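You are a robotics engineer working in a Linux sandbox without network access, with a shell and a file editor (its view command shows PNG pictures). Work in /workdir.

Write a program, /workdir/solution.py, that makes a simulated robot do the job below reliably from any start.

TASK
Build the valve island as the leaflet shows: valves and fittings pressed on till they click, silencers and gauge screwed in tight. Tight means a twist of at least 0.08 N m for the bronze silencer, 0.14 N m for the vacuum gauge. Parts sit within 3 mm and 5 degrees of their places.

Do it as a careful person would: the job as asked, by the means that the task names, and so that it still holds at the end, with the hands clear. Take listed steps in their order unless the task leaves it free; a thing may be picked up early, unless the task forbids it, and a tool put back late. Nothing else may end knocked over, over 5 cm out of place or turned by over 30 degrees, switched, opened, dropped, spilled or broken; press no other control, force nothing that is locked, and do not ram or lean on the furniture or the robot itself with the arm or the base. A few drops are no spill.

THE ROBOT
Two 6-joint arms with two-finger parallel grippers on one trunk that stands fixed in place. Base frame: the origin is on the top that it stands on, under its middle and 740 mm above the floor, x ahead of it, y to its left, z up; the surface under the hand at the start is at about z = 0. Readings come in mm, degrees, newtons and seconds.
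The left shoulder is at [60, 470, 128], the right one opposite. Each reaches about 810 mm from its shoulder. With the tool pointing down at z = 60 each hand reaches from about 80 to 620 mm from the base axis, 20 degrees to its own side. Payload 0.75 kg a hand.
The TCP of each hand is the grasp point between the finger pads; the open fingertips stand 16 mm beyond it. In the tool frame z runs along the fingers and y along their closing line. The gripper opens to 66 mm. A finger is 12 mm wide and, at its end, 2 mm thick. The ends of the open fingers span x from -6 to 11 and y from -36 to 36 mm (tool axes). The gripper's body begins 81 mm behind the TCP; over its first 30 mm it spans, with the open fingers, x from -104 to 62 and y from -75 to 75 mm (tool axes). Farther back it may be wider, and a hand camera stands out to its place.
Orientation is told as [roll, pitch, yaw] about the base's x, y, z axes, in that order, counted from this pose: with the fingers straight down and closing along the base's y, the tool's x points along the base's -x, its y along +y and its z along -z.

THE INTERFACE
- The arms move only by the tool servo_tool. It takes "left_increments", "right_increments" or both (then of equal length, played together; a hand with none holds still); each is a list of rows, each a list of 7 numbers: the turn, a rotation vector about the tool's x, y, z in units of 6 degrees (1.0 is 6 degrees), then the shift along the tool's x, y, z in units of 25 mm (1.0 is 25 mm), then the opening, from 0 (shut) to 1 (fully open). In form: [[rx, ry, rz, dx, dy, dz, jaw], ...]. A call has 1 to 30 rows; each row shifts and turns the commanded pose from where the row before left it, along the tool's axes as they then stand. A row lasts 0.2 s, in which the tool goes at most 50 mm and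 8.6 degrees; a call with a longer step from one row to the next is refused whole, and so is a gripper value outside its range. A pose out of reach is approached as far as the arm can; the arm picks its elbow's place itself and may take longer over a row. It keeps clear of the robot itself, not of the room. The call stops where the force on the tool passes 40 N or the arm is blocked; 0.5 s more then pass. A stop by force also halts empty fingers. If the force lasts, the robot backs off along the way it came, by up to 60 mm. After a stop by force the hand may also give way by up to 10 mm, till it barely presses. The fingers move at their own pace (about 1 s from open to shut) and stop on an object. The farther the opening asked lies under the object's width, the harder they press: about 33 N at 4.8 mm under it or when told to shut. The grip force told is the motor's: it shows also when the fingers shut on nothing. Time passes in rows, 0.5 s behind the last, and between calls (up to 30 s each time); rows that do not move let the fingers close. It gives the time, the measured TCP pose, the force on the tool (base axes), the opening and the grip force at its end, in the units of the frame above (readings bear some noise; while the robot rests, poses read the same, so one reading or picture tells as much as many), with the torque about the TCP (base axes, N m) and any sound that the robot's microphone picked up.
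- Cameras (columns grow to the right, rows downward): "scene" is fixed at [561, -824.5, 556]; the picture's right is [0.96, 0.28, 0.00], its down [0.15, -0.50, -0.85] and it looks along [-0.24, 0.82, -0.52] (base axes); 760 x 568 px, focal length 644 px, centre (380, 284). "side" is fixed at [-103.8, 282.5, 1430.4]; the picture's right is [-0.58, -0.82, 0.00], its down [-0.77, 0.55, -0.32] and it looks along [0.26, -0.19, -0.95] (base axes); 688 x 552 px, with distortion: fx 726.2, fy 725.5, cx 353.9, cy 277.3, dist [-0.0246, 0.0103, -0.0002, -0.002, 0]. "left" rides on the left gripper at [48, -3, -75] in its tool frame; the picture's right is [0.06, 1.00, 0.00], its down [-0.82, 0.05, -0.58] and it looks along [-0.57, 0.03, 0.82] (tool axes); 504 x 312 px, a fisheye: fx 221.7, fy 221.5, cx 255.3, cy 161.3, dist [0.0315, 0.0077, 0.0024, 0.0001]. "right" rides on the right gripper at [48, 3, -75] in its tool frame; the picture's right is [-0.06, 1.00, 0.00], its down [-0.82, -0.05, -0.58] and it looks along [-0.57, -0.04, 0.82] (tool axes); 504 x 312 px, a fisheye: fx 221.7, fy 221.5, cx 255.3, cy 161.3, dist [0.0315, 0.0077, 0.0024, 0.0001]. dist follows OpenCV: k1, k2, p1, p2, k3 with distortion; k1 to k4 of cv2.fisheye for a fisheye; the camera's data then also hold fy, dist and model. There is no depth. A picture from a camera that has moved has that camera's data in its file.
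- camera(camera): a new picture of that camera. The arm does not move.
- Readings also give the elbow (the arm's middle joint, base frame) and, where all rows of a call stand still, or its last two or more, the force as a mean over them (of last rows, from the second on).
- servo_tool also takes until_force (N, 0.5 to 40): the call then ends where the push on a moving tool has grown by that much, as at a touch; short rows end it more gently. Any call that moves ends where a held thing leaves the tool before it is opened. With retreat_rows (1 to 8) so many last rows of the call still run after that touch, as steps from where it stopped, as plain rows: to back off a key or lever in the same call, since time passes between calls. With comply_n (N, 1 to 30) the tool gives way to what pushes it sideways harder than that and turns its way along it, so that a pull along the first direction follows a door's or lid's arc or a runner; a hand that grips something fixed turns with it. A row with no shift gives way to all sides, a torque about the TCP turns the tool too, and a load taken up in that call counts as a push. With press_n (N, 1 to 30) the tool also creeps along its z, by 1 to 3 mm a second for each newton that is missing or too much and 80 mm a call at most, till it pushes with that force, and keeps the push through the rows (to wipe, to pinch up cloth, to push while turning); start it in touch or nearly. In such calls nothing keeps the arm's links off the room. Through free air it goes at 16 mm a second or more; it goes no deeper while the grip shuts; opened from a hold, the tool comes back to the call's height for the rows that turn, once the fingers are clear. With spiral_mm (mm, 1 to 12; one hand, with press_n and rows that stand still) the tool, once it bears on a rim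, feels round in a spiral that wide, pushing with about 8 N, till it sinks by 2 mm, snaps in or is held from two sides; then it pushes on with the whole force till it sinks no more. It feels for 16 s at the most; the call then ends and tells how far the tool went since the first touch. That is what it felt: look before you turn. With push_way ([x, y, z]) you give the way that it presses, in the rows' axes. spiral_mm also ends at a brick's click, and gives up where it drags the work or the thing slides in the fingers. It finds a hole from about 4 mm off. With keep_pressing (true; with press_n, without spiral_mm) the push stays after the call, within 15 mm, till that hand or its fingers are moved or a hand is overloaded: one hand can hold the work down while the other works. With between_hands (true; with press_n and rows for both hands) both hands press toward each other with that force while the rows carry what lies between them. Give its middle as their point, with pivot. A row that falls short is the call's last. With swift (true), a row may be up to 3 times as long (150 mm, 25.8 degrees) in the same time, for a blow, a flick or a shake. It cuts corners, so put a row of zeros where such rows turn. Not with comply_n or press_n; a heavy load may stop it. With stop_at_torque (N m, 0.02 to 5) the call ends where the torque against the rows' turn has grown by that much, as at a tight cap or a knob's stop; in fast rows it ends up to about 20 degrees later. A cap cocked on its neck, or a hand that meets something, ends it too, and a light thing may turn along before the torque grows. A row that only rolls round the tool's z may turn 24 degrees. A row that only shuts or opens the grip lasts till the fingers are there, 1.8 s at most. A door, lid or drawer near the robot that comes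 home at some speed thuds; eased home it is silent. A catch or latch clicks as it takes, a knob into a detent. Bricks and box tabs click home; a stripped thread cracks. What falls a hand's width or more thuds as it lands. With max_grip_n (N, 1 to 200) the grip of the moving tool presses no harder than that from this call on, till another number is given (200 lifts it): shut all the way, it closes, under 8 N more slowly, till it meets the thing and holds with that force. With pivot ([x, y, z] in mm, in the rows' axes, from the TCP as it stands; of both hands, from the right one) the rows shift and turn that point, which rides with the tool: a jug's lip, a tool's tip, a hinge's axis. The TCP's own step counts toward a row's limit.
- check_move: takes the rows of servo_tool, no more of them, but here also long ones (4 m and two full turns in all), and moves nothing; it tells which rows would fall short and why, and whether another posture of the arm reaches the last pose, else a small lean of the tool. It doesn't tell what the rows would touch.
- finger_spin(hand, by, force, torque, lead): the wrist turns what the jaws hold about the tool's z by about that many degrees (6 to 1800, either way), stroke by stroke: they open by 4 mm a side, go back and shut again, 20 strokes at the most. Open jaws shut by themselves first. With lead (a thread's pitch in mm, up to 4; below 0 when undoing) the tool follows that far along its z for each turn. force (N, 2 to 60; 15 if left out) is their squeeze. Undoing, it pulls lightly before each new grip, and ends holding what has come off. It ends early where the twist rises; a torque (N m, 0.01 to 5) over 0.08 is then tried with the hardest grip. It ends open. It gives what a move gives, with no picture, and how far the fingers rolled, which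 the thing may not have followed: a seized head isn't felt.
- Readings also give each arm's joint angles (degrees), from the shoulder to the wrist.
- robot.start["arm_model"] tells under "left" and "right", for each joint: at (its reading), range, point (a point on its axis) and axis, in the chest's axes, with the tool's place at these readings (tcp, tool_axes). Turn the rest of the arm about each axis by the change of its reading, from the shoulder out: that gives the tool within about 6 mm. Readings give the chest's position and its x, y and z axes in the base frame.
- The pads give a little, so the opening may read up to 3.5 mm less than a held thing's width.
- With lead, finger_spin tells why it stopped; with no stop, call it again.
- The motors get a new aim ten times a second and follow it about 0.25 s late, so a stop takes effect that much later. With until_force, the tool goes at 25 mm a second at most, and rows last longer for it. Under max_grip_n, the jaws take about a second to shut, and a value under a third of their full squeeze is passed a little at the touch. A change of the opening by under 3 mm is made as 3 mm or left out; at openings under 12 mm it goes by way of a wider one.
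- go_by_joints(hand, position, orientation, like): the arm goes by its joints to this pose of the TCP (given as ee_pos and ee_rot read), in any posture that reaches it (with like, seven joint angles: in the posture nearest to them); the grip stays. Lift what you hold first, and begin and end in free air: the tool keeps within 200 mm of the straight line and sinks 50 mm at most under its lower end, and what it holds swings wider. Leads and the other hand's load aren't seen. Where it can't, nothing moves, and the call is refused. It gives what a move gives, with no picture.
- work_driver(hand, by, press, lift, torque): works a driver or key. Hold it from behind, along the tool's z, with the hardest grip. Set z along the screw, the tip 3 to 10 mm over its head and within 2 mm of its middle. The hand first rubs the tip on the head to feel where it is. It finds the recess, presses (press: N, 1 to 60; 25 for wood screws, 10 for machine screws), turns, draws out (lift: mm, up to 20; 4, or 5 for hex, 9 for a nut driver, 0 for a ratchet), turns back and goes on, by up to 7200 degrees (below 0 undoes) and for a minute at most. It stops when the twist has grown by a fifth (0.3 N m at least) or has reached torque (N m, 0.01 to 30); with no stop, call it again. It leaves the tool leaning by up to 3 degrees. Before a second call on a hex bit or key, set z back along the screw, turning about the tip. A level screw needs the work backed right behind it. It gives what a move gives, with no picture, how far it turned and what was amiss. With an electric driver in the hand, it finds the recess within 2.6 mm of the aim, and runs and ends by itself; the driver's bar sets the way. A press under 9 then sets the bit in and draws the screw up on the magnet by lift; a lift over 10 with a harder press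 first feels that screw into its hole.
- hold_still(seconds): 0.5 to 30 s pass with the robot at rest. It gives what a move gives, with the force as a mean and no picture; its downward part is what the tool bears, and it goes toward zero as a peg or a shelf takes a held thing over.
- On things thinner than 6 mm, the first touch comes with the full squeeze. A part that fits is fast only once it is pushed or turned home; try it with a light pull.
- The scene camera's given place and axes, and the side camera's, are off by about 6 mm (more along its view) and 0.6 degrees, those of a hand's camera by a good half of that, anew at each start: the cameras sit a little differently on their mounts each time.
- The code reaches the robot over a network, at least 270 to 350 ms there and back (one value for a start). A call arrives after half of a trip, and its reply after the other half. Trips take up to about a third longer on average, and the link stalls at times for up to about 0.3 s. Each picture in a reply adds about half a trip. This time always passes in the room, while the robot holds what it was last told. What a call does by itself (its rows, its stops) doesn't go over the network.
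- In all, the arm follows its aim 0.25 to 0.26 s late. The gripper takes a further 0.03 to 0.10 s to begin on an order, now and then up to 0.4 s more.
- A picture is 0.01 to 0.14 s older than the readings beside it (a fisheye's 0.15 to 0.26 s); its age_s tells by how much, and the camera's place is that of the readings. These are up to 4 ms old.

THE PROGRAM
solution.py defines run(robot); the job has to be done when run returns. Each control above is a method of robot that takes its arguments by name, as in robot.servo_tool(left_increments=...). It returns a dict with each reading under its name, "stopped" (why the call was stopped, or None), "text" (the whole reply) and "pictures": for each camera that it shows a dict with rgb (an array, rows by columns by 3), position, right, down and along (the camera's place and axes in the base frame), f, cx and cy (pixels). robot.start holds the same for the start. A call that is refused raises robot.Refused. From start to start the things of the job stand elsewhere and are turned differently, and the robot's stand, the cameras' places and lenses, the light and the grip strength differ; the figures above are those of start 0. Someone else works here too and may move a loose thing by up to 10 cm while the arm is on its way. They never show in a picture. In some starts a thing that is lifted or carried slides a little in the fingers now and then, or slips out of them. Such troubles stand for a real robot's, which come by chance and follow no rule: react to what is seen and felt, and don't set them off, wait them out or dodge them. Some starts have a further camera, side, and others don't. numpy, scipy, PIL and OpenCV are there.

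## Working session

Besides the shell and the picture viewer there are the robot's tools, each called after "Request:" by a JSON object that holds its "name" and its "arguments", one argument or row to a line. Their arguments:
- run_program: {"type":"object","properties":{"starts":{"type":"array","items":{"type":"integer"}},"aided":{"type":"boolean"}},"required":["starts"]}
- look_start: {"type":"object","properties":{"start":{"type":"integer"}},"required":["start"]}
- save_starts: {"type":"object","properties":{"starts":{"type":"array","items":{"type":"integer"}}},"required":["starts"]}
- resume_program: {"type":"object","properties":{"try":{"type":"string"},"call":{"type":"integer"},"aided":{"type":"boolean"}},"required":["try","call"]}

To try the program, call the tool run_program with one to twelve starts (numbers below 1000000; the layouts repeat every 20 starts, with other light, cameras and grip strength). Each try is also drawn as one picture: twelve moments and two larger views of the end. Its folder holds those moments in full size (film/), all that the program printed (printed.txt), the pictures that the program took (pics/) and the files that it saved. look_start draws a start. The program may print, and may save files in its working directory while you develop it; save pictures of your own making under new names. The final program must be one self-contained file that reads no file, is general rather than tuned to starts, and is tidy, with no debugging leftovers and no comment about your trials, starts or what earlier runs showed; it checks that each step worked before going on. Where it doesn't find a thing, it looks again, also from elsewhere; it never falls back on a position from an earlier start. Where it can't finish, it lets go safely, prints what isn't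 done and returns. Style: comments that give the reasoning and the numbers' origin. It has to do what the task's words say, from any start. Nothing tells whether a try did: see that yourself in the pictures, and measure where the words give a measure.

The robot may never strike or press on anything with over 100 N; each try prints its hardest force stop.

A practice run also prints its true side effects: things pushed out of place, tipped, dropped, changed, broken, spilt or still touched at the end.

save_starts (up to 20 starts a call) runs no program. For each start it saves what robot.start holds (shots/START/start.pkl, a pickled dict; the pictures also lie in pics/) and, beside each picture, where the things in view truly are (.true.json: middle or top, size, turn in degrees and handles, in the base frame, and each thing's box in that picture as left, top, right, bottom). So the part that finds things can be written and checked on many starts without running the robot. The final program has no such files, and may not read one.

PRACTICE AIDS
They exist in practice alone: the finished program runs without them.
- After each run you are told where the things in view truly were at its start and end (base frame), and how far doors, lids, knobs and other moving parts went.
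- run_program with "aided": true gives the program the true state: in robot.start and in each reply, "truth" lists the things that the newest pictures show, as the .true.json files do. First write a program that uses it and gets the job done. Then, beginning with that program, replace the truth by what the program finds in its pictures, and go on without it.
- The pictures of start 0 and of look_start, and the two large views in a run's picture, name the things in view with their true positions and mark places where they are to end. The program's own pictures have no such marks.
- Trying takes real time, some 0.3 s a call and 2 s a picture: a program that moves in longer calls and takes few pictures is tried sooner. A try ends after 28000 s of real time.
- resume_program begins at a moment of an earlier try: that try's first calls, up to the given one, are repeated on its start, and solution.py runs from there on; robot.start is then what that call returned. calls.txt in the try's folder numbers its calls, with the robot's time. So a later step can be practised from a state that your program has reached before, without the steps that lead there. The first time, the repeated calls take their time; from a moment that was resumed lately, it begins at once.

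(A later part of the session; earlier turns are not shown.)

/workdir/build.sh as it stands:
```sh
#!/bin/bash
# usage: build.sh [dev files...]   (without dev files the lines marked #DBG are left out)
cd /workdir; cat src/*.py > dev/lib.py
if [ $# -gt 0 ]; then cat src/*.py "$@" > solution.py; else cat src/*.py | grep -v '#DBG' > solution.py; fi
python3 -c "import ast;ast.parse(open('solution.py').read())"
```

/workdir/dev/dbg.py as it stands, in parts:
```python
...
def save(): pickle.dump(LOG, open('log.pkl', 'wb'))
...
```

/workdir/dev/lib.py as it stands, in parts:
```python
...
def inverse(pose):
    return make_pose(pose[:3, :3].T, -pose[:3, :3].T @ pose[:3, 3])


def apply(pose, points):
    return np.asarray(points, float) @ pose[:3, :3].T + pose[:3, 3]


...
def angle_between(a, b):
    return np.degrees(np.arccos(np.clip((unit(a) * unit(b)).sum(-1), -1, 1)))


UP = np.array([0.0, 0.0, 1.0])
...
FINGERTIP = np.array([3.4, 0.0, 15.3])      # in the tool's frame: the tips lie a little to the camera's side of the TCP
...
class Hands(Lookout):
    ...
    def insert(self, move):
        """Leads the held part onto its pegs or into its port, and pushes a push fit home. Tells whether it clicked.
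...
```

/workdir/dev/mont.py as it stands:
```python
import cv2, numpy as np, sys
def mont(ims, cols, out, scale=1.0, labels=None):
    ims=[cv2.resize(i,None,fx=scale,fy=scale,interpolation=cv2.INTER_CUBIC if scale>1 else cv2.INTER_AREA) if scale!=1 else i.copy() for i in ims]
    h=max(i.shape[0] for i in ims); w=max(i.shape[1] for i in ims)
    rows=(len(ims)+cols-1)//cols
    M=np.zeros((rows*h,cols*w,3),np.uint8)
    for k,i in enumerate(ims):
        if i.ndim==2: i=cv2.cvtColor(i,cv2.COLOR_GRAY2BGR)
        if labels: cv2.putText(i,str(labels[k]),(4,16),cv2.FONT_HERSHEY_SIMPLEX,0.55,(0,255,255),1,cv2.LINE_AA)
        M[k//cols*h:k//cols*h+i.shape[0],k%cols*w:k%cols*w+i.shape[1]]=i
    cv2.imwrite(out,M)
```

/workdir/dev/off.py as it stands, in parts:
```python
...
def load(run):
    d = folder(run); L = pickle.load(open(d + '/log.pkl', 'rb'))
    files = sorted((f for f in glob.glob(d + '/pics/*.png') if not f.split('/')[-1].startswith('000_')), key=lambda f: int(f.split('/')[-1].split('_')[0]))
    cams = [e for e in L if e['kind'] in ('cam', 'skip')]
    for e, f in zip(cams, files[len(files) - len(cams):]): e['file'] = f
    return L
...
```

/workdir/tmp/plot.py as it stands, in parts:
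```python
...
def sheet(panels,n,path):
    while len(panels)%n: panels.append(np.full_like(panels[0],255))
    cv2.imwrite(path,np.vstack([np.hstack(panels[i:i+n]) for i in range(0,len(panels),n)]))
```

```bash
cd /workdir && cat > tmp/sheet3.py <<'EOF'
import sys,glob,re,os
from PIL import Image,ImageDraw
# usage: run call-numbers...   (camera calls nearest at or after each)
run=sys.argv[1]
calls=[l.split() for l in open('runs/%s/calls.txt'%run)]
cams=[(int(c[0]),float(c[1])) for c in calls if c[3]=='camera']
pics=sorted((f for f in glob.glob('runs/%s/pics/*.png'%run) if not os.path.basename(f).startswith('000')),key=lambda f:int(os.path.basename(f).split('_')[0]))
sel=[]
for a in sys.argv[2:]:
    if '-' in a:
        lo,hi=map(int,a.split('-')); sel+=[(c,p) for c,p in zip(cams,pics) if lo<=c[0]<=hi]
    else: sel.append(next((c,p) for c,p in zip(cams,pics) if c[0]>=int(a)))
n=len(sel); cols=3 if n<=9 else 4 if n<=16 else 5; w=1512//cols; h=w*312//504
S=Image.new('RGB',(cols*w,-(-n//cols)*h))
for i,(c,p) in enumerate(sel):
    im=Image.open(p).convert('RGB').resize((w,h),Image.LANCZOS); ImageDraw.Draw(im).text((2,2),'%d %.0fs %s'%(*c,os.path.basename(p)[:-4]),fill='yellow')
    S.paste(im,(i%cols*w,i//cols*h))
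S.save('tmp/sheet.png'); print(n)
EOF
python3 tmp/sheet3.py 026_start95 424-520; sed -n 468,510p runs/026_start95/calls.txt | awk '{printf "%s:%s:%s ",$1,$2,substr($4,1,1)}'
```

```text
15
468:901.9:s 469:904.1:s 470:904.5:c 471:912.3:s 472:914.7:s 473:915.0:c 474:917.0:g 475:918.8:s 476:919.8:s 477:921.0:s 478:922.0:s 479:923.1:s 480:924.1:g 481:925.9:s 482:927.1:s 483:928.1:s 484:929.4:s 485:930.4:s 486:931.6:s 487:932.8:s 488:934.0:s 489:935.5:s 490:936.9:s 491:938.3:s 492:939.7:s 493:941.8:s 494:942.8:s 495:943.8:s 496:944.8:s 497:946.0:s 498:948.3:s 499:955.6:s 500:957.2:s 501:958.2:s 502:959.4:s 503:960.7:s 504:962.0:s 505:963.2:s 506:965.2:s 507:967.5:s 508:970.8:s 509:971.1:c 510:975.1:s 
```

View /workdir/tmp/sheet.png

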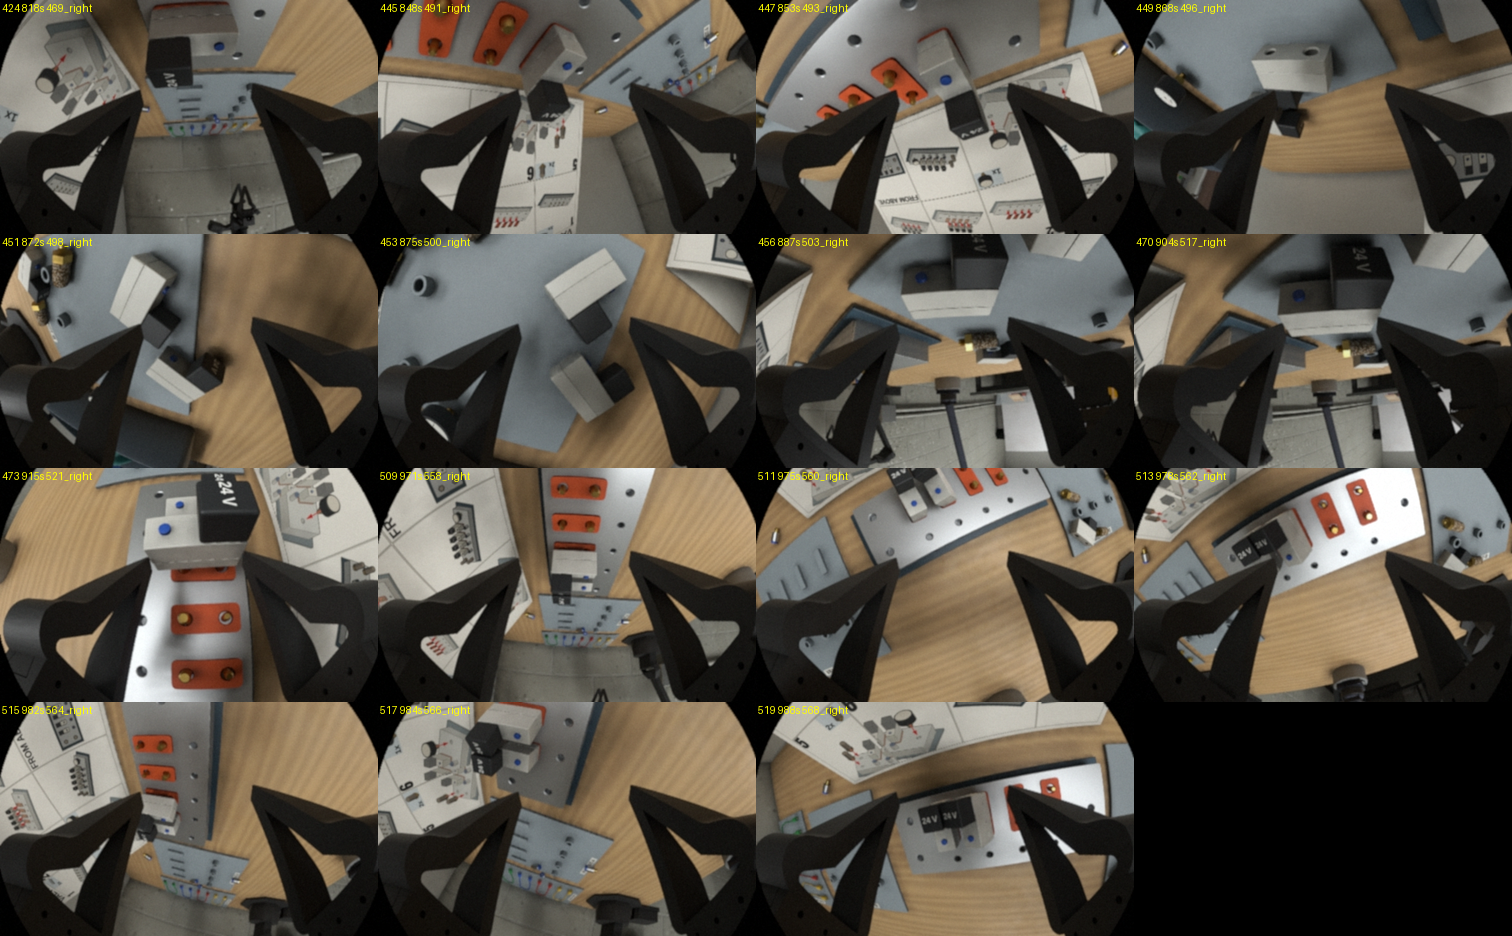

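```bash
cd /workdir && python3 tmp/sheet3.py 026_start95 680 682 704 707 714 720 722 724 867 869 900 903 905 907 1067 1069 1090 1096 1111 1113
```

```text
20
```

View /workdir/tmp/sheet.png

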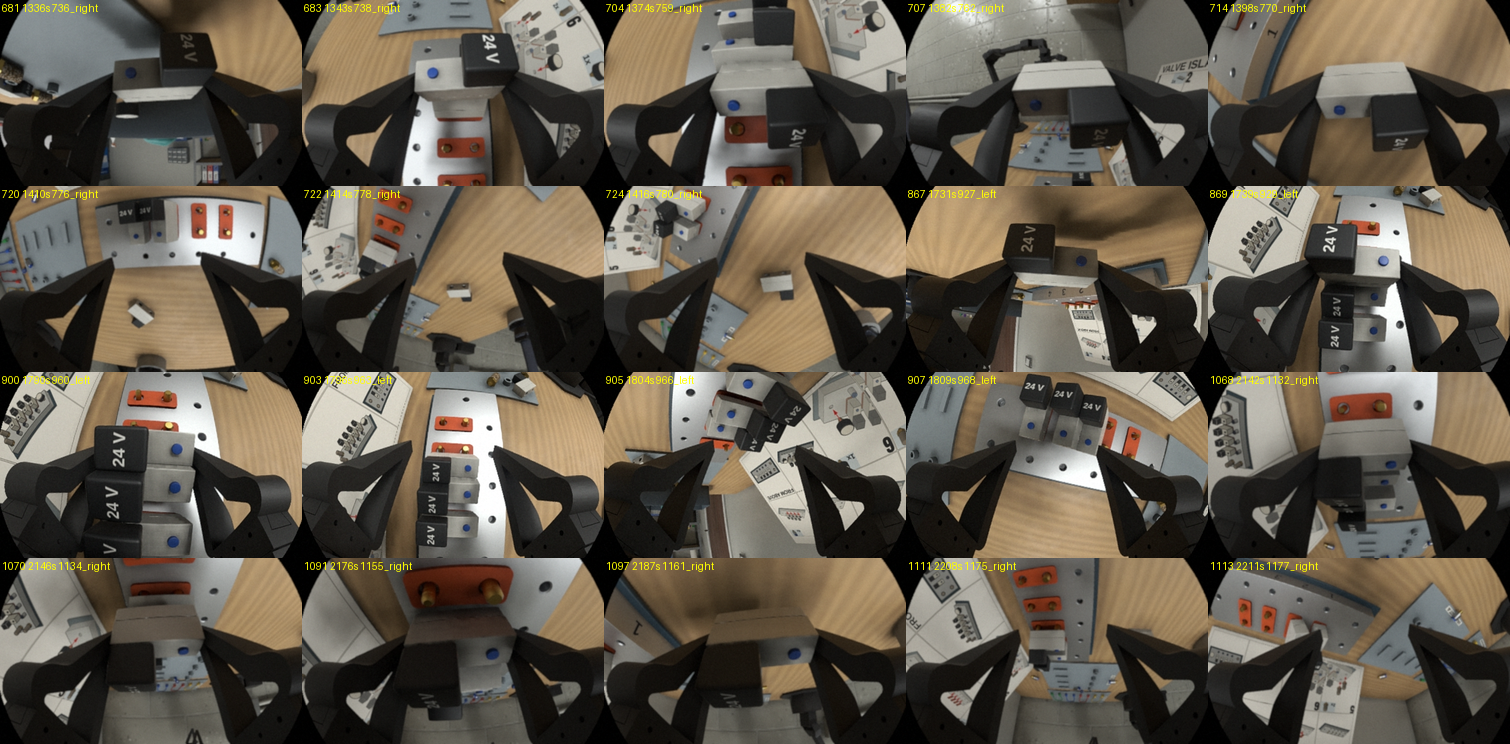

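```bash
cd /workdir && python3 - <<'EOF'
from PIL import Image
P='runs/026_start95/pics/'
fs=[('521_right',(150,0,400,155)),('558_right',(150,40,400,195)),('560_right',(120,0,370,155)),('562_right',(60,10,310,165)),('566_right',(50,0,300,155)),('568_right',(150,70,400,225))]
S=Image.new('RGB',(1500,930))
for i,(f,b) in enumerate(fs):
    S.paste(Image.open(P+f+'.png').convert('RGB').crop(b).resize((750,465),Image.LANCZOS).resize((500,310)),(500*(i%3),310*(i//3)))
S=Image.new('RGB',(1500,1395))
for i,(f,b) in enumerate(fs):
    S.paste(Image.open(P+f+'.png').convert('RGB').crop(b).resize((750,465),Image.LANCZOS),(750*(i%2),465*(i//2)))
S.resize((1200,1116)).save('tmp/sheet.png')
EOF
cat dev/dbg.py | head -120; cat dev/off.py
```

```text
# ---- development only
import pickle, time, base64, zlib
np.set_printoptions(suppress=True, linewidth=170, precision=2)
LOG = []; ARMS = []; CALLS = [0]; RESUME = None; CAP = [3000]; STATES = None; ONLY = None
def note(kind, **k): LOG.append(dict(kind=kind, call=CALLS[0], **k))
def save(): pickle.dump(LOG, open('log.pkl', 'wb'))
def where():
    import sys
    f = sys._getframe(2); names = []
    while f and len(names) < 4: names.append(f.f_code.co_name); f = f.f_back
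    return names
def look(self):
    o = self.robot.camera(camera=self.side); pic = o['pictures'][self.side]; CALLS[0] += 1
    m = getattr(JOB[0], 'move', None) if JOB else None
    note('cam', h=self.side, pic={k: v for k, v in pic.items() if k != 'rgb'}, q=self.q.copy(), gap=self.gap, offset=self.offset.copy(), mount=self.mount.copy(), told=self.told_mount,
         truth=o.get('truth'), tag=where(), clock=self.reply['clock'], grey=getattr(self, 'grey', None), held=m and (m.part.kind.name, m.held.copy(), m.goal.copy()),
         parts=[(p.kind.name, p.pose.copy(), p.seat) for p in JOB[0].parts], block=JOB[0].block, furniture=dict(JOB[0].furniture))
    return View(pic, self)
Arm.look = look
_call = Arm.call
def call(self, control, **arguments):
    if self.reply['clock'] > CAP[0]: raise SystemError('time cap')
    r = _call(self, control, **arguments); CALLS[0] += 1
    if r.get('heard'): print('      heard', r['heard'], 'in', where()[1:4], r['clock'])
    note('call', h=self.side, control=control, args=arguments, reply={k: v for k, v in r.items() if k not in ('pictures', 'truth')}, command=self.command.copy(), q=self.q.copy(), offset=self.offset.copy(), tag=where())
    return r
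Arm.call = call
ARM_KEYS = ('offset', 'mount', 'finger_mount', 'told_mount', 'grey', 'command', 'way', 'jaw', 'failures')
def note_state(self):
    import copy
    if self.move is None:
        note('state', state=copy.deepcopy(dict(job={k: getattr(self, k) for k in ('furniture', 'block', 'leaflet', 'walls', 'unseen')}, arms=[{k: getattr(a, k) for k in ARM_KEYS} for a in self.arms],
             parts=[(p.kind.name, p.pose, p.seat, p.fast, p.checked) for p in self.parts])))
        print('  [call %d pic %d]' % (CALLS[0], sum(e['kind'] == 'cam' for e in LOG)))
Job.note_state = note_state
def restore(job, state):
    job.__dict__.update(state['job']); K = {k.name: k for k in KINDS}
    for a, s in zip(job.arms, state['arms']): a.__dict__.update(s)
    for name, pose, seat, fast, checked in state['parts']:
        p = Part(K[name], pose); p.seat, p.fast, p.checked = seat, fast, checked; job.parts.append(p)
JOB = []
_init = Job.__init__
def init(self, robot):
    JOB[:] = [self]
    pics = robot.start.setdefault('pictures', {})
    for h in ('left', 'right'):
        if h not in pics: pics[h] = robot.camera(camera=h)['pictures'][h]; note('skip'); CALLS[0] += 1
    _init(self, robot); ARMS[:] = self.arms
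    note('start', start={k: v for k, v in robot.start.items() if k != 'pictures'}, pics={h: {k: v for k, v in p.items() if k != 'rgb'} for h, p in pics.items()})
Job.__init__ = init
_build = Job.build
def build(self):
    if STATES:
        key = np.r_[self.robot.start['left_ee_pos'], self.robot.start['right_ee_pos']]
        states = pickle.loads(zlib.decompress(base64.b64decode(STATES)))
        n = min(states, key=lambda n: np.abs(states[n]['key'] - key).max()); print('cached', n, np.abs(states[n]['key'] - key).max())
        restore(self, states[n]); self.focus = self.block[:3, 3]
        for a in self.arms: a.resync()
        if ONLY: self.is_done = lambda kind, number, old=self.is_done: (KINDS.index(kind), number) not in ONLY or old(kind, number)
        return self.assemble()
    if RESUME is None: return _build(self)
    restore(self, pickle.loads(zlib.decompress(base64.b64decode(RESUME)))); self.focus = self.block[:3, 3]; self.assemble()
Job.build = build
run2 = run
def run(robot):
    try: run2(robot)
    except Exception:
        import traceback; print(traceback.format_exc()[-900:])
    finally: save(); print('cpu', time.process_time(), 'clock', max(a.reply['clock'] for a in ARMS)); print(' ' * 3000)
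def truth_of(view_arm, name, near):
    t = [t for t in (LOG and [e for e in LOG if e['kind'] == 'cam'][-1]['truth'] or []) if t['name'] == name]
    t = min(t, key=lambda t: np.linalg.norm(np.subtract(t['centre'], near)), default=None)
    return t if t and np.linalg.norm(np.subtract(t['centre'], near)) < 20 else None
# offline helpers: rebuild Views from logs
import sys; sys.path.insert(0,'/workdir/dev')
import pickle, numpy as np, cv2, time, glob, json
from lib import *
from mont import mont
np.set_printoptions(suppress=True, linewidth=170, precision=2)
class FakeArm:
    def __init__(s, side, told, offset=None, mount=None):
        s.side, s.told_mount = side, told
        s.offset = np.zeros(6) if offset is None else offset
        s.mount = s.finger_mount = told if mount is None else mount
    @property
    def tool(s): return forward(s.side, s.q + s.offset)
def folder(run): return (glob.glob(f'/workdir/runs/{run}') + glob.glob(f'/workdir/runs/{run}*'))[0]
def load(run):
    d = folder(run); L = pickle.load(open(d + '/log.pkl', 'rb'))
    files = sorted((f for f in glob.glob(d + '/pics/*.png') if not f.split('/')[-1].startswith('000_')), key=lambda f: int(f.split('/')[-1].split('_')[0]))
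    cams = [e for e in L if e['kind'] in ('cam', 'skip')]
    for e, f in zip(cams, files[len(files) - len(cams):]): e['file'] = f
    return L
def view_of(e, arm=None):
    a = arm or FakeArm(e['h'], e['told'], e['offset'], e['mount'])
    a.q, a.gap = e['q'], e['gap']
    pic = e['pic'] if 'rgb' in e['pic'] else dict(e['pic'], rgb=cv2.imread(e['file'])[:, :, ::-1].copy())
    v = View(pic, a); v.entry = e
    return v
def bright(rgb, gamma=0.7):
    return (np.clip(rgb[:, :, ::-1] / 255.0 * 1.1, 0, 1) ** gamma * 255).astype(np.uint8)
def draw(v, items, scale=3, box=None, gamma=0.7, dots=True):
    im = cv2.resize(bright(v.rgb, gamma), None, fx=scale, fy=scale, interpolation=cv2.INTER_CUBIC)
    allp = []
    for k, (shape, pose) in enumerate(items):
        _, px, _ = v.outline(shape, pose)
        allp.append(px)
        if dots:
            for p in px: cv2.circle(im, tuple(np.int32(((p + 0.5) * scale - 0.5) * 16)), 12, [(0, 255, 0), (0, 0, 255), (255, 0, 255)][k % 3], -1, cv2.LINE_AA, 4)
    if box:
        c = v.project(items[0][1][:3, 3]) if not len(allp[0]) else (allp[0].min(0) + allp[0].max(0)) / 2
        im = cv2.getRectSubPix(im, (int(box * scale),) * 2, tuple(float(round(x)) for x in c * scale))
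    return im
def session(run):
    """Views of a start-up run with the final calibration."""
    L = load(run); cal = [e for e in L if e['kind'] == 'cal'][0]; arms = {}; V = []
    n = L.index(cal)
    for i, e in enumerate(L):
        if e['kind'] == 'cam':
            h = e['h']
            if h not in arms: arms[h] = FakeArm(h, e['told'], *cal['arms'][h][:2])
            v = view_of(e, arms[h]); v.stage = 'cal' if i < n else 'survey'; V.append(v)
    for h, a in arms.items(): a.grey = tray_grey([v for v in V if v.arm is a])
    truth = {}
    for v in V:
        for t in v.entry['truth'] or []:
            if not any(t['name'] == n and np.linalg.norm(np.subtract(t['centre'], c)) < 12 for n, c in truth): truth[t['name'], tuple(t['centre'])] = t
    return V, cal['block'], arms, list(truth.values())
def calls_of(run, late=True):
    """Calls with 'cmd' = the command after the call (run 017 logged the one before)."""
    C = [e for e in load(run) if e['kind'] == 'call']
    for h in ('left', 'right'):
        D = [e for e in C if e['h'] == h]
        for e, n in zip(D, D[1:] + [D[-1]]): e['cmd'] = n['command'] if late else e['command']
    return C
```

View /workdir/tmp/sheet.png

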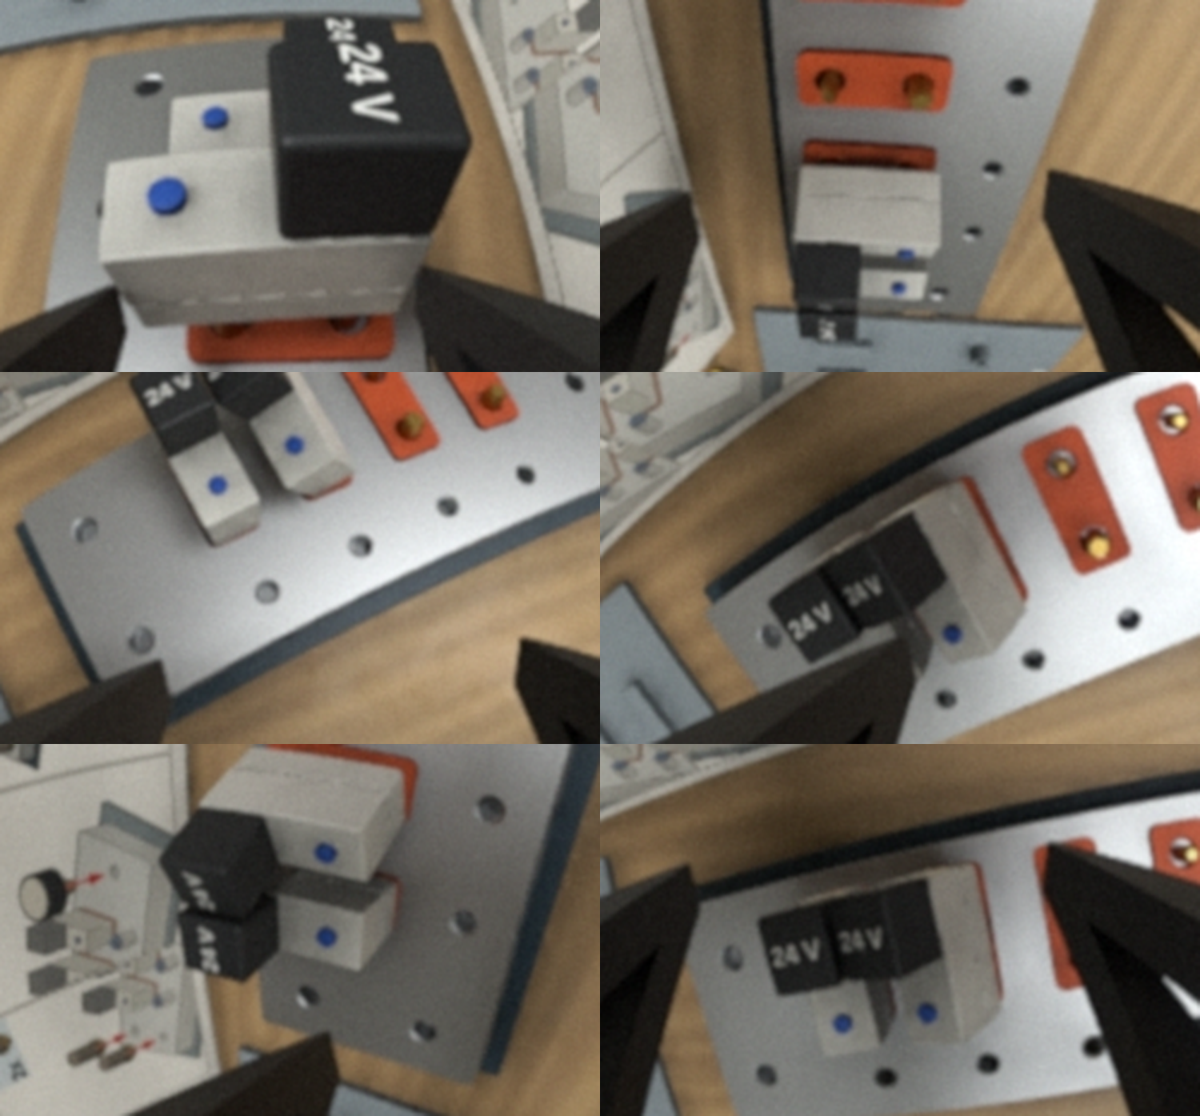

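```bash
cd /workdir && cat > solution.py <<'EOF'
def run(robot):
    print(robot.start["text"])
    for cam in ("right", "scene"):
        o = robot.camera(camera=cam)
        for t in o.get("truth", []):
            if "valve" in t["name"] and t["centre"][2] > 30: print(cam, {k: v for k, v in t.items() if k in ("name", "centre", "tilt", "yaw")})
EOF
```

```text
(no output)
```

Request:
{"name": "resume_program", "arguments": {
  "try": "026_start95",
  "call": 493,
  "aided": true
}}

```text
start 95: the program ran to its end; ended at 943 s after 2 calls; force stops 0; side effects: island block is still touched; picture: runs/027_start95/film.png
truly, at the start (base frame, mm): manifold block middle [412.0, -75.0, 25.0], turned -88.0 degrees; valve seal middle [430.0, 333.0, 18.0], turned -90.0 degrees; valve seal middle [430.0, 277.0, 18.0], turned -90.0 degrees; valve seal middle [430.0, 221.0, 18.0], turned -90.0 degrees; valve seal middle [430.0, 165.0, 18.0], turned -90.0 degrees; solenoid valve middle [466.0, -326.0, 19.0], turned -39.0 degrees; push-in fitting middle [351.0, 381.0, 10.0], turned 72.0 degrees; solenoid valve middle [239.0, -469.0, 19.0], turned 180.0 degrees; push-in fitting middle [376.0, 332.0, 16.0], turned -55.0 degrees; solenoid valve middle [287.0, -296.0, 19.0], turned -53.0 degrees; push-in fitting middle [244.0, 241.0, 16.0], turned 93.0 degrees; solenoid valve middle [495.0, -390.0, 19.0], turned 28.0 degrees; push-in fitting middle [539.0, 252.0, 8.0], turned -131.0 degrees; bronze silencer middle [263.0, -352.0, 18.0], turned -14.0 degrees; bronze silencer middle [355.0, -292.0, 18.0], turned -27.0 degrees; vacuum gauge middle [372.0, -479.0, 29.0], turned 106.0 degrees
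truly, at the end (base frame, mm): manifold block middle [412.0, -75.0, 25.0], turned -88.0 degrees; valve seal middle [433.0, -141.0, 37.0], turned -88.0 degrees; valve seal middle [428.0, -8.0, 37.0], turned 91.0 degrees; valve seal middle [430.0, -52.0, 37.0], turned -89.0 degrees; valve seal middle [432.0, -96.0, 37.0], turned -88.0 degrees; solenoid valve middle [430.0, -61.0, 70.0], turned -88.0 degrees; push-in fitting middle [351.0, 381.0, 10.0], turned 69.0 degrees; solenoid valve middle [428.0, -8.0, 66.0], turned -87.0 degrees; push-in fitting middle [376.0, 331.0, 16.0], turned -55.0 degrees; solenoid valve middle [287.0, -296.0, 19.0], turned -48.0 degrees; push-in fitting middle [244.0, 241.0, 16.0], turned 97.0 degrees; solenoid valve middle [495.0, -390.0, 19.0], turned 28.0 degrees; push-in fitting middle [539.0, 252.0, 8.0], turned -131.0 degrees; bronze silencer middle [263.0, -352.0, 18.0], turned -14.0 degrees; bronze silencer middle [355.0, -292.0, 18.0], turned -27.0 degrees; vacuum gauge middle [372.0, -479.0, 29.0], turned 106.0 degrees
clock: 941.8
left_ee_pos: [283.9, 441.5, 230.1]
left_ee_rot: [0.6, -2.7, 4.4]
left_contact_force: [-0.3, -0.3, -0.1]
left_torque: [-0.01, -0.02, 0.01]
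left_finger_gap: 65.5
left_grip_force: 0.0
left_joint angles: [8.3, -27.0, 0.0, 115.6, -1.2, 88.9, 12.7]
left_elbow: [-21.9, 482.3, 421.9]
right_ee_pos: [425.3, -82.1, 42.7]
right_ee_rot: [3.7, 47.8, -81.3]
right_contact_force: [-5.0, -3.7, 3.2]
right_torque: [0.41, -0.51, -0.54]
right_finger_gap: 34.7
right_grip_force: 33.0
right_joint angles: [32.6, 30.7, 0.0, 95.9, 63.5, 46.6, 72.1]
right_elbow: [231.9, -359.9, 354.9]
right joints allow a turn about the tool's z of: [100.0, -240.0]
chest position: [-0.1, 0.0, 128.1]
chest axes: [[1.0, 0.0, 0.0001], [0.0, 1.0, 0.0], [-0.0001, 0.0, 1.0]]
stopped in row 3 (right hand): the held thing left the tool; the commanded pose is now the measured one
right {'name': 'valve seal', 'centre': [433.0, -141.0, 37.0], 'yaw': -88.0, 'tilt': 0}
right {'name': 'valve seal', 'centre': [428.0, -8.0, 37.0], 'yaw': 91.0, 'tilt': 0}
right {'name': 'valve seal', 'centre': [430.0, -52.0, 37.0], 'yaw': -89.0, 'tilt': 0}
right {'name': 'valve seal', 'centre': [432.0, -96.0, 37.0], 'yaw': -88.0, 'tilt': 0}
right {'name': 'solenoid valve', 'centre': [430.0, -61.0, 70.0], 'yaw': -88.0, 'tilt': 20}
right {'name': 'solenoid valve', 'centre': [428.0, -8.0, 66.0], 'yaw': -87.0, 'tilt': 0}
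scene {'name': 'valve seal', 'centre': [433.0, -141.0, 37.0], 'yaw': -88.0, 'tilt': 0}
scene {'name': 'valve seal', 'centre': [428.0, -8.0, 37.0], 'yaw': 91.0, 'tilt': 0}
scene {'name': 'valve seal', 'centre': [430.0, -52.0, 37.0], 'yaw': -89.0, 'tilt': 0}
scene {'name': 'valve seal', 'centre': [432.0, -96.0, 37.0], 'yaw': -88.0, 'tilt': 0}
scene {'name': 'solenoid valve', 'centre': [430.0, -61.0, 70.0], 'yaw': -88.0, 'tilt': 20}
scene {'name': 'solenoid valve', 'centre': [428.0, -8.0, 66.0], 'yaw': -87.0, 'tilt': 0}
```

Request:
{"name": "resume_program", "arguments": {
  "try": "026_start95",
  "call": 497,
  "aided": true
}}

```text
start 95: the program ran to its end; ended at 947 s after 2 calls; force stops 0; side effects: island block is still touched; picture: runs/028_start95/film.png
truly, at the start (base frame, mm): manifold block middle [412.0, -75.0, 25.0], turned -88.0 degrees; valve seal middle [430.0, 333.0, 18.0], turned -90.0 degrees; valve seal middle [430.0, 277.0, 18.0], turned -90.0 degrees; valve seal middle [430.0, 221.0, 18.0], turned -90.0 degrees; valve seal middle [430.0, 165.0, 18.0], turned -90.0 degrees; solenoid valve middle [466.0, -326.0, 19.0], turned -39.0 degrees; push-in fitting middle [351.0, 381.0, 10.0], turned 72.0 degrees; solenoid valve middle [239.0, -469.0, 19.0], turned 180.0 degrees; push-in fitting middle [376.0, 332.0, 16.0], turned -55.0 degrees; solenoid valve middle [287.0, -296.0, 19.0], turned -53.0 degrees; push-in fitting middle [244.0, 241.0, 16.0], turned 93.0 degrees; solenoid valve middle [495.0, -390.0, 19.0], turned 28.0 degrees; push-in fitting middle [539.0, 252.0, 8.0], turned -131.0 degrees; bronze silencer middle [263.0, -352.0, 18.0], turned -14.0 degrees; bronze silencer middle [355.0, -292.0,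 18.0], turned -27.0 degrees; vacuum gauge middle [372.0, -479.0, 29.0], turned 106.0 degrees
truly, at the end (base frame, mm): manifold block middle [412.0, -75.0, 25.0], turned -88.0 degrees; valve seal middle [433.0, -141.0, 37.0], turned -88.0 degrees; valve seal middle [428.0, -8.0, 37.0], turned 91.0 degrees; valve seal middle [430.0, -52.0, 37.0], turned -89.0 degrees; valve seal middle [432.0, -96.0, 37.0], turned -88.0 degrees; solenoid valve middle [430.0, -61.0, 70.0], turned -88.0 degrees; push-in fitting middle [351.0, 381.0, 10.0], turned 69.0 degrees; solenoid valve middle [428.0, -8.0, 66.0], turned -87.0 degrees; push-in fitting middle [376.0, 331.0, 16.0], turned -55.0 degrees; solenoid valve middle [287.0, -296.0, 19.0], turned -48.0 degrees; push-in fitting middle [244.0, 241.0, 16.0], turned 97.0 degrees; solenoid valve middle [495.0, -390.0, 19.0], turned 28.0 degrees; push-in fitting middle [539.0, 252.0, 8.0], turned -131.0 degrees; bronze silencer middle [263.0, -352.0, 18.0], turned -14.0 degrees; bronze silencer middle [355.0, -292.0, 18.0], turned -27.0 degrees; vacuum gauge middle [372.0, -479.0, 29.0], turned 106.0 degrees
clock: 946.0
left_ee_pos: [284.5, 441.9, 229.7]
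left_ee_rot: [0.7, -2.7, 3.9]
left_contact_force: [-1.6, -0.4, -0.5]
left_mean force: [-1.46, -0.28, -0.37]
left_torque: [0.02, 0.07, 0.07]
left_finger_gap: 65.5
left_grip_force: 0.1
left_joint angles: [8.2, -26.8, 0.0, 115.6, -1.2, 88.8, 12.1]
left_elbow: [-21.1, 481.9, 423.1]
right_ee_pos: [425.1, -82.1, 42.8]
right_ee_rot: [3.9, 47.7, -81.0]
right_contact_force: [-1.8, -0.7, -8.5]
right_mean force: [-1.73, -0.55, -8.22]
right_torque: [0.24, -0.06, -0.23]
right_finger_gap: 34.7
right_grip_force: 32.8
right_joint angles: [32.7, 30.7, 0.0, 95.8, 63.3, 46.6, 72.1]
right_elbow: [231.8, -359.9, 356.0]
right joints allow a turn about the tool's z of: [100.0, -240.0]
chest position: [-0.1, 0.0, 128.1]
chest axes: [[1.0, 0.0, -0.0001], [0.0, 1.0, 0.0], [0.0001, 0.0, 1.0]]
right {'name': 'valve seal', 'centre': [433.0, -141.0, 37.0], 'yaw': -88.0, 'tilt': 0}
right {'name': 'valve seal', 'centre': [428.0, -8.0, 37.0], 'yaw': 91.0, 'tilt': 0}
right {'name': 'valve seal', 'centre': [430.0, -52.0, 37.0], 'yaw': -89.0, 'tilt': 0}
right {'name': 'valve seal', 'centre': [432.0, -96.0, 37.0], 'yaw': -88.0, 'tilt': 0}
right {'name': 'solenoid valve', 'centre': [430.0, -61.0, 70.0], 'yaw': -88.0, 'tilt': 20}
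right {'name': 'solenoid valve', 'centre': [428.0, -8.0, 66.0], 'yaw': -87.0, 'tilt': 0}
scene {'name': 'valve seal', 'centre': [433.0, -141.0, 37.0], 'yaw': -88.0, 'tilt': 0}
scene {'name': 'valve seal', 'centre': [428.0, -8.0, 37.0], 'yaw': 91.0, 'tilt': 0}
scene {'name': 'valve seal', 'centre': [430.0, -52.0, 37.0], 'yaw': -89.0, 'tilt': 0}
scene {'name': 'valve seal', 'centre': [432.0, -96.0, 37.0], 'yaw': -88.0, 'tilt': 0}
scene {'name': 'solenoid valve', 'centre': [430.0, -61.0, 70.0], 'yaw': -88.0, 'tilt': 20}
scene {'name': 'solenoid valve', 'centre': [428.0, -8.0, 66.0], 'yaw': -87.0, 'tilt': 0}
```

```bash
cd /workdir && ./build.sh; ls -d runs/02[7-9]*
```

```text
runs/027_start95
runs/028_start95
```

```bash
cd /workdir && cat > tmp/q15.py <<'EOF'
import sys; sys.path.insert(0,'dev')
from off import *
import re,collections
rows=[]
for d in sorted(glob.glob('runs/02[1235]_*/log.pkl')):
    L=pickle.load(open(d,'rb')); cur=None
    for e in L:
        if e['kind']=='cam' and 'insert' in e['tag'] and e['held'] and 'valve' in e['held'][0] and 'seal' not in e['held'][0]:
            if cur is None or e['clock']-cur['t']>100 or cur['done']:
                g=inverse(e['held'][1]); tip=apply(g,FINGERTIP)
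                cur=dict(run=d[5:16],t=e['clock'],tip=tip,lean=angle_between(g[:3,2],-UP),clos='y' if abs(g[1,1])>.7 else 'x',looks=0,seek=0,snap=False,done=False,push=0,stop=''); rows.append(cur)
            cur['looks']+=1
        if cur and not cur['done'] and e['kind']=='call':
            if 'seek' in e['tag'] and e['control']=='servo_tool': cur['seek']+=1
            if 'bear' in e['tag']: cur['push']+=1
            if 'snap' in str(e['reply'].get('heard')): cur['snap']=True
            if e['reply'].get('stopped') and 'seek' not in e['tag']: cur['stop']=e['reply']['stopped'][20:60]
            if 'let_go' in e['tag'] or 'empty_hands' in e['tag']: cur['done']=True
G=collections.defaultdict(list)
for r in rows: G[r['clos'],'low' if r['tip'][2]<10 else 'mid' if r['tip'][2]<30 else 'coil', int(r['lean']//25)*25].append(r)
for k,v in sorted(G.items()):
    print(k,len(v),'snap',sum(r['snap'] for r in v),'seek',sum(r['seek']>0 for r in v),'relook',sum(r['looks']>1 for r in v),'pushes %.1f'%np.mean([r['push'] for r in v]),[r['stop'] for r in v if r['stop']])
for r in rows:
    if r['tip'][2]<10 or not r['snap']: print(r['run'],r['t'],r['clos'],r['tip'],'%.0f'%r['lean'],r['looks'],r['seek'],r['push'],r['snap'])
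EOF
python3 tmp/q15.py; grep -v DBG src/g_kind.py | sed -n 1,92p
```

```text
('y', 'low', 50) 5 snap 5 seek 1 relook 0 pushes 7.0 []
('y', 'mid', 0) 8 snap 8 seek 0 relook 0 pushes 5.4 []
('y', 'mid', 25) 49 snap 48 seek 1 relook 2 pushes 6.2 []
('y', 'mid', 50) 89 snap 87 seek 0 relook 2 pushes 6.0 []
021_start48 819.3 y [-1.47  0.32 18.65] 60 2 0 8 False
022_start52 830.1 y [-5.67 -0.12 16.87] 52 2 0 8 False
022_start55 1131.4 y [-4.63 -0.11  5.34] 50 1 0 7 True
022_start59 625.6 y [-5.7  -0.58 14.07] 49 2 0 8 False
023_start62 1070.8 y [-2.27 -0.03  8.53] 51 1 0 4 True
023_start68 764.0 y [-2.77  0.31  6.42] 50 1 0 7 True
025_start82 1018.6 y [-3.42 -0.18  7.73] 51 1 0 5 True
025_start90 584.1 y [-4.99 -0.06  3.91] 50 1 1 12 True


# ---------------------------------------------------------------- the kinds of parts

# Turns that lay the fingers' closing line along a part's x, y or z.
CLOSING = {"x": rot_z(90), "y": np.eye(4), "z": rot_x(90)}


def grip(point, closing, lean, depth):
    """The tool's pose in a part's frame when the fingertips reach depth beyond a point.

    The fingers close along one of the part's axes, and lean about that line by lean degrees from pointing down its z.
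    """
    return shift(*point) @ CLOSING[closing] @ rot_y(lean) @ FINGERS_DOWN @ shift(*-FINGERTIP) @ shift(z=depth)


class Kind:
    """What is known of a kind of part.

    holds are rows of: point, closing, width, leans, depths (see grip), a cost, and a further cost for fitting it so.
    seats are its places on the block, and travel is how far the pegs or the port guide it there. rests are the poses
    in which it may be put on the bench, and perches further ones in which it may be found.
    It is spotted by its telltale colours, which cover some blur mm round a point at the height heart on its z.
    It is gripped with squeeze newtons, let go drop mm over its seat, and pressed from above at the point crown.
    One that is screwed in is tight at twist N m, and is run down with a grip of clutch newtons.
    """

    def __init__(self, name, shape, holds, seats, travel, rests, telltale, blur, heart, crown, is_round=False,
                 twins=(np.eye(4),), spins=(0,), perches=(), squeeze=200, drop=0.0, twist=0.0, clutch=0):
        self.name, self.shape, self.travel, self.rests, self.is_round = name, shape, travel, rests, is_round
        self.telltale, self.blur, self.heart = telltale, blur, shift(z=heart)
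        self.squeeze, self.drop, self.crown, self.twist, self.clutch = squeeze, drop, crown, twist, clutch
        self.lies = [*rests, *perches]
        self.seats = [shift(*seat) for seat in seats]
        self.twins = np.array(twins)        # turns that leave it as it was
        self.spins = spins                  # turns about its axis from which a fit catches its hexagon
        self.corners = np.vstack([solid.corners for solid in shape.solids])
        self.middle = (self.corners.min(0) + self.corners.max(0)) / 2
        self.skin = np.vstack([skin(solid.corners, 4) for solid in shape.solids if not solid.flat])
        points, normals, colours, areas = shape.patches(100)
        layers = np.array([LAYERS.index(colour) for colour in colours])
        self.patches = np.float32(points), np.float32(normals), layers, np.float32(areas)
        # A shallow grip costs more, and so does fitting a part with a tool that leans far.
        rows = [(grip(point, closing, lean, depth) @ shift(*FINGERTIP) @ rot_z(half_turn) @ shift(*-FINGERTIP), width,
                 cost + 0.25 * (max(depths) - depth) + 2 * (0 < depth < 2), further + 2 * (abs(lean) > 55))
                for point, closing, width, leans, depths, cost, further in holds for lean in leans for depth in depths
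                for half_turn in ((0,) if is_round and closing != "z" else (0, 180))]
        self.grips, self.widths, self.costs, self.fitting_costs = (np.array(column) for column in zip(*rows))
        # The camera, at (48, 0, -75) in the tool's frame, can't tell a round part's tilt from along its axis.
        end_on = angle_between((self.grips @ [48, 0, -75, 1])[:, :3] - self.middle, UP) < 15
        self.fitting_costs = self.fitting_costs + 3 * is_round * end_on

    def tidy(self, pose):
        """The same placing of the part, told so that a seal's z points up and a round part's y lies level."""
        if self.is_round:
            return pose @ rot_z(np.degrees(np.arctan2(pose[2, 1], pose[2, 0])))
        return max((pose @ twin for twin in self.twins), key=lambda twin: round(twin[2, 2], 3))

    def apart(self, pose, other):
        """How far (mm) the part's ends lie apart in two poses."""
        ends = self.corners * [0, 0, 1] if self.is_round else self.corners
        return min(np.linalg.norm(apply(pose @ twin, ends) - apply(other, ends), axis=1).max() for twin in self.twins)


LEANS = np.arange(-140, 141, 10)
SEAL_MIDDLE = shift(z=1.85)
# A seal is so thin that its grips count from the lower corner of the 10.3 mm wide fingertips. It is gripped lightly,
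# so that it keeps its shape, and falls the last bit down its pegs.
SEALS = Kind("valve seal", SEAL,
             holds=[((0, 0, low + 5.15 * abs(np.sin(np.radians(lean)))), closing, width, [lean], [0],
                     0.2 * (low + 1.5), 0)
                    for low in (0.9, -1.5) for closing, width in (("x", 24), ("y", 56)) for lean in range(-50, 51, 10)],
             seats=[(x, 18, BLOCK_TOP) for x in STATIONS[::-1]], travel=15, rests=[np.eye(4)],
             telltale=["seal"], blur=12, heart=2, crown=(0, 0, 3.7), squeeze=12, drop=3.0,
             twins=[SEAL_MIDDLE @ rot_z(a) @ rot_y(b) @ inverse(SEAL_MIDDLE) for a in (0, 180) for b in (0, 180)])
# Grips along z serve only to get a part out of a tight place. None of a valve's comes near its blue button.
# The higher up a part is gripped, the sooner it swivels in the fingers when it is pushed.
VALVES = Kind("solenoid valve", VALVE,
              holds=[((0, 0, 20), "y", 56, LEANS, (3, 7), 0, 0),
                     ((0, 6, 22), "x", 22, LEANS, (3, 7), 0, 0),
                     ((0, 0, 9), "y", 56, LEANS[np.abs(LEANS) > 45], (3, 7), 1.5, 0),
                     ((0, 15.2, 40), "y", 25, LEANS, (3, 7), 2, 20),
                     ((0, 15.2, 26.7), "z", 53.5, LEANS[np.abs(LEANS) > 50], (3, 7), 1, 0)],
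              seats=[(x, 18, BLOCK_TOP + 4) for x in STATIONS], travel=11,
              rests=[np.eye(4), shift(z=11) @ rot_y(90), shift(z=11) @ rot_y(-90)],
              telltale=["white", "black"], blur=14, heart=21, crown=(0, 9, 53.5))
FITTINGS = Kind("push-in fitting", FITTING,
                holds=[((0, 0, 10), "y", 16, LEANS, (2, 4), 0, 0),
                       ((0, 0, 5.7), "z", 30, [0], (1.5, 3.5), 1, 0)],
                seats=[(x, FITTING_ROW, BLOCK_TOP) for x in STATIONS[::-1]], travel=10, rests=[shift(z=8) @ rot_y(90)],
                telltale=["blue"], blur=4, heart=19, crown=(0, 0, 20.8), is_round=True)
# The twists are the task's. The light grips for running down slip round the part before its thread can strip.
```

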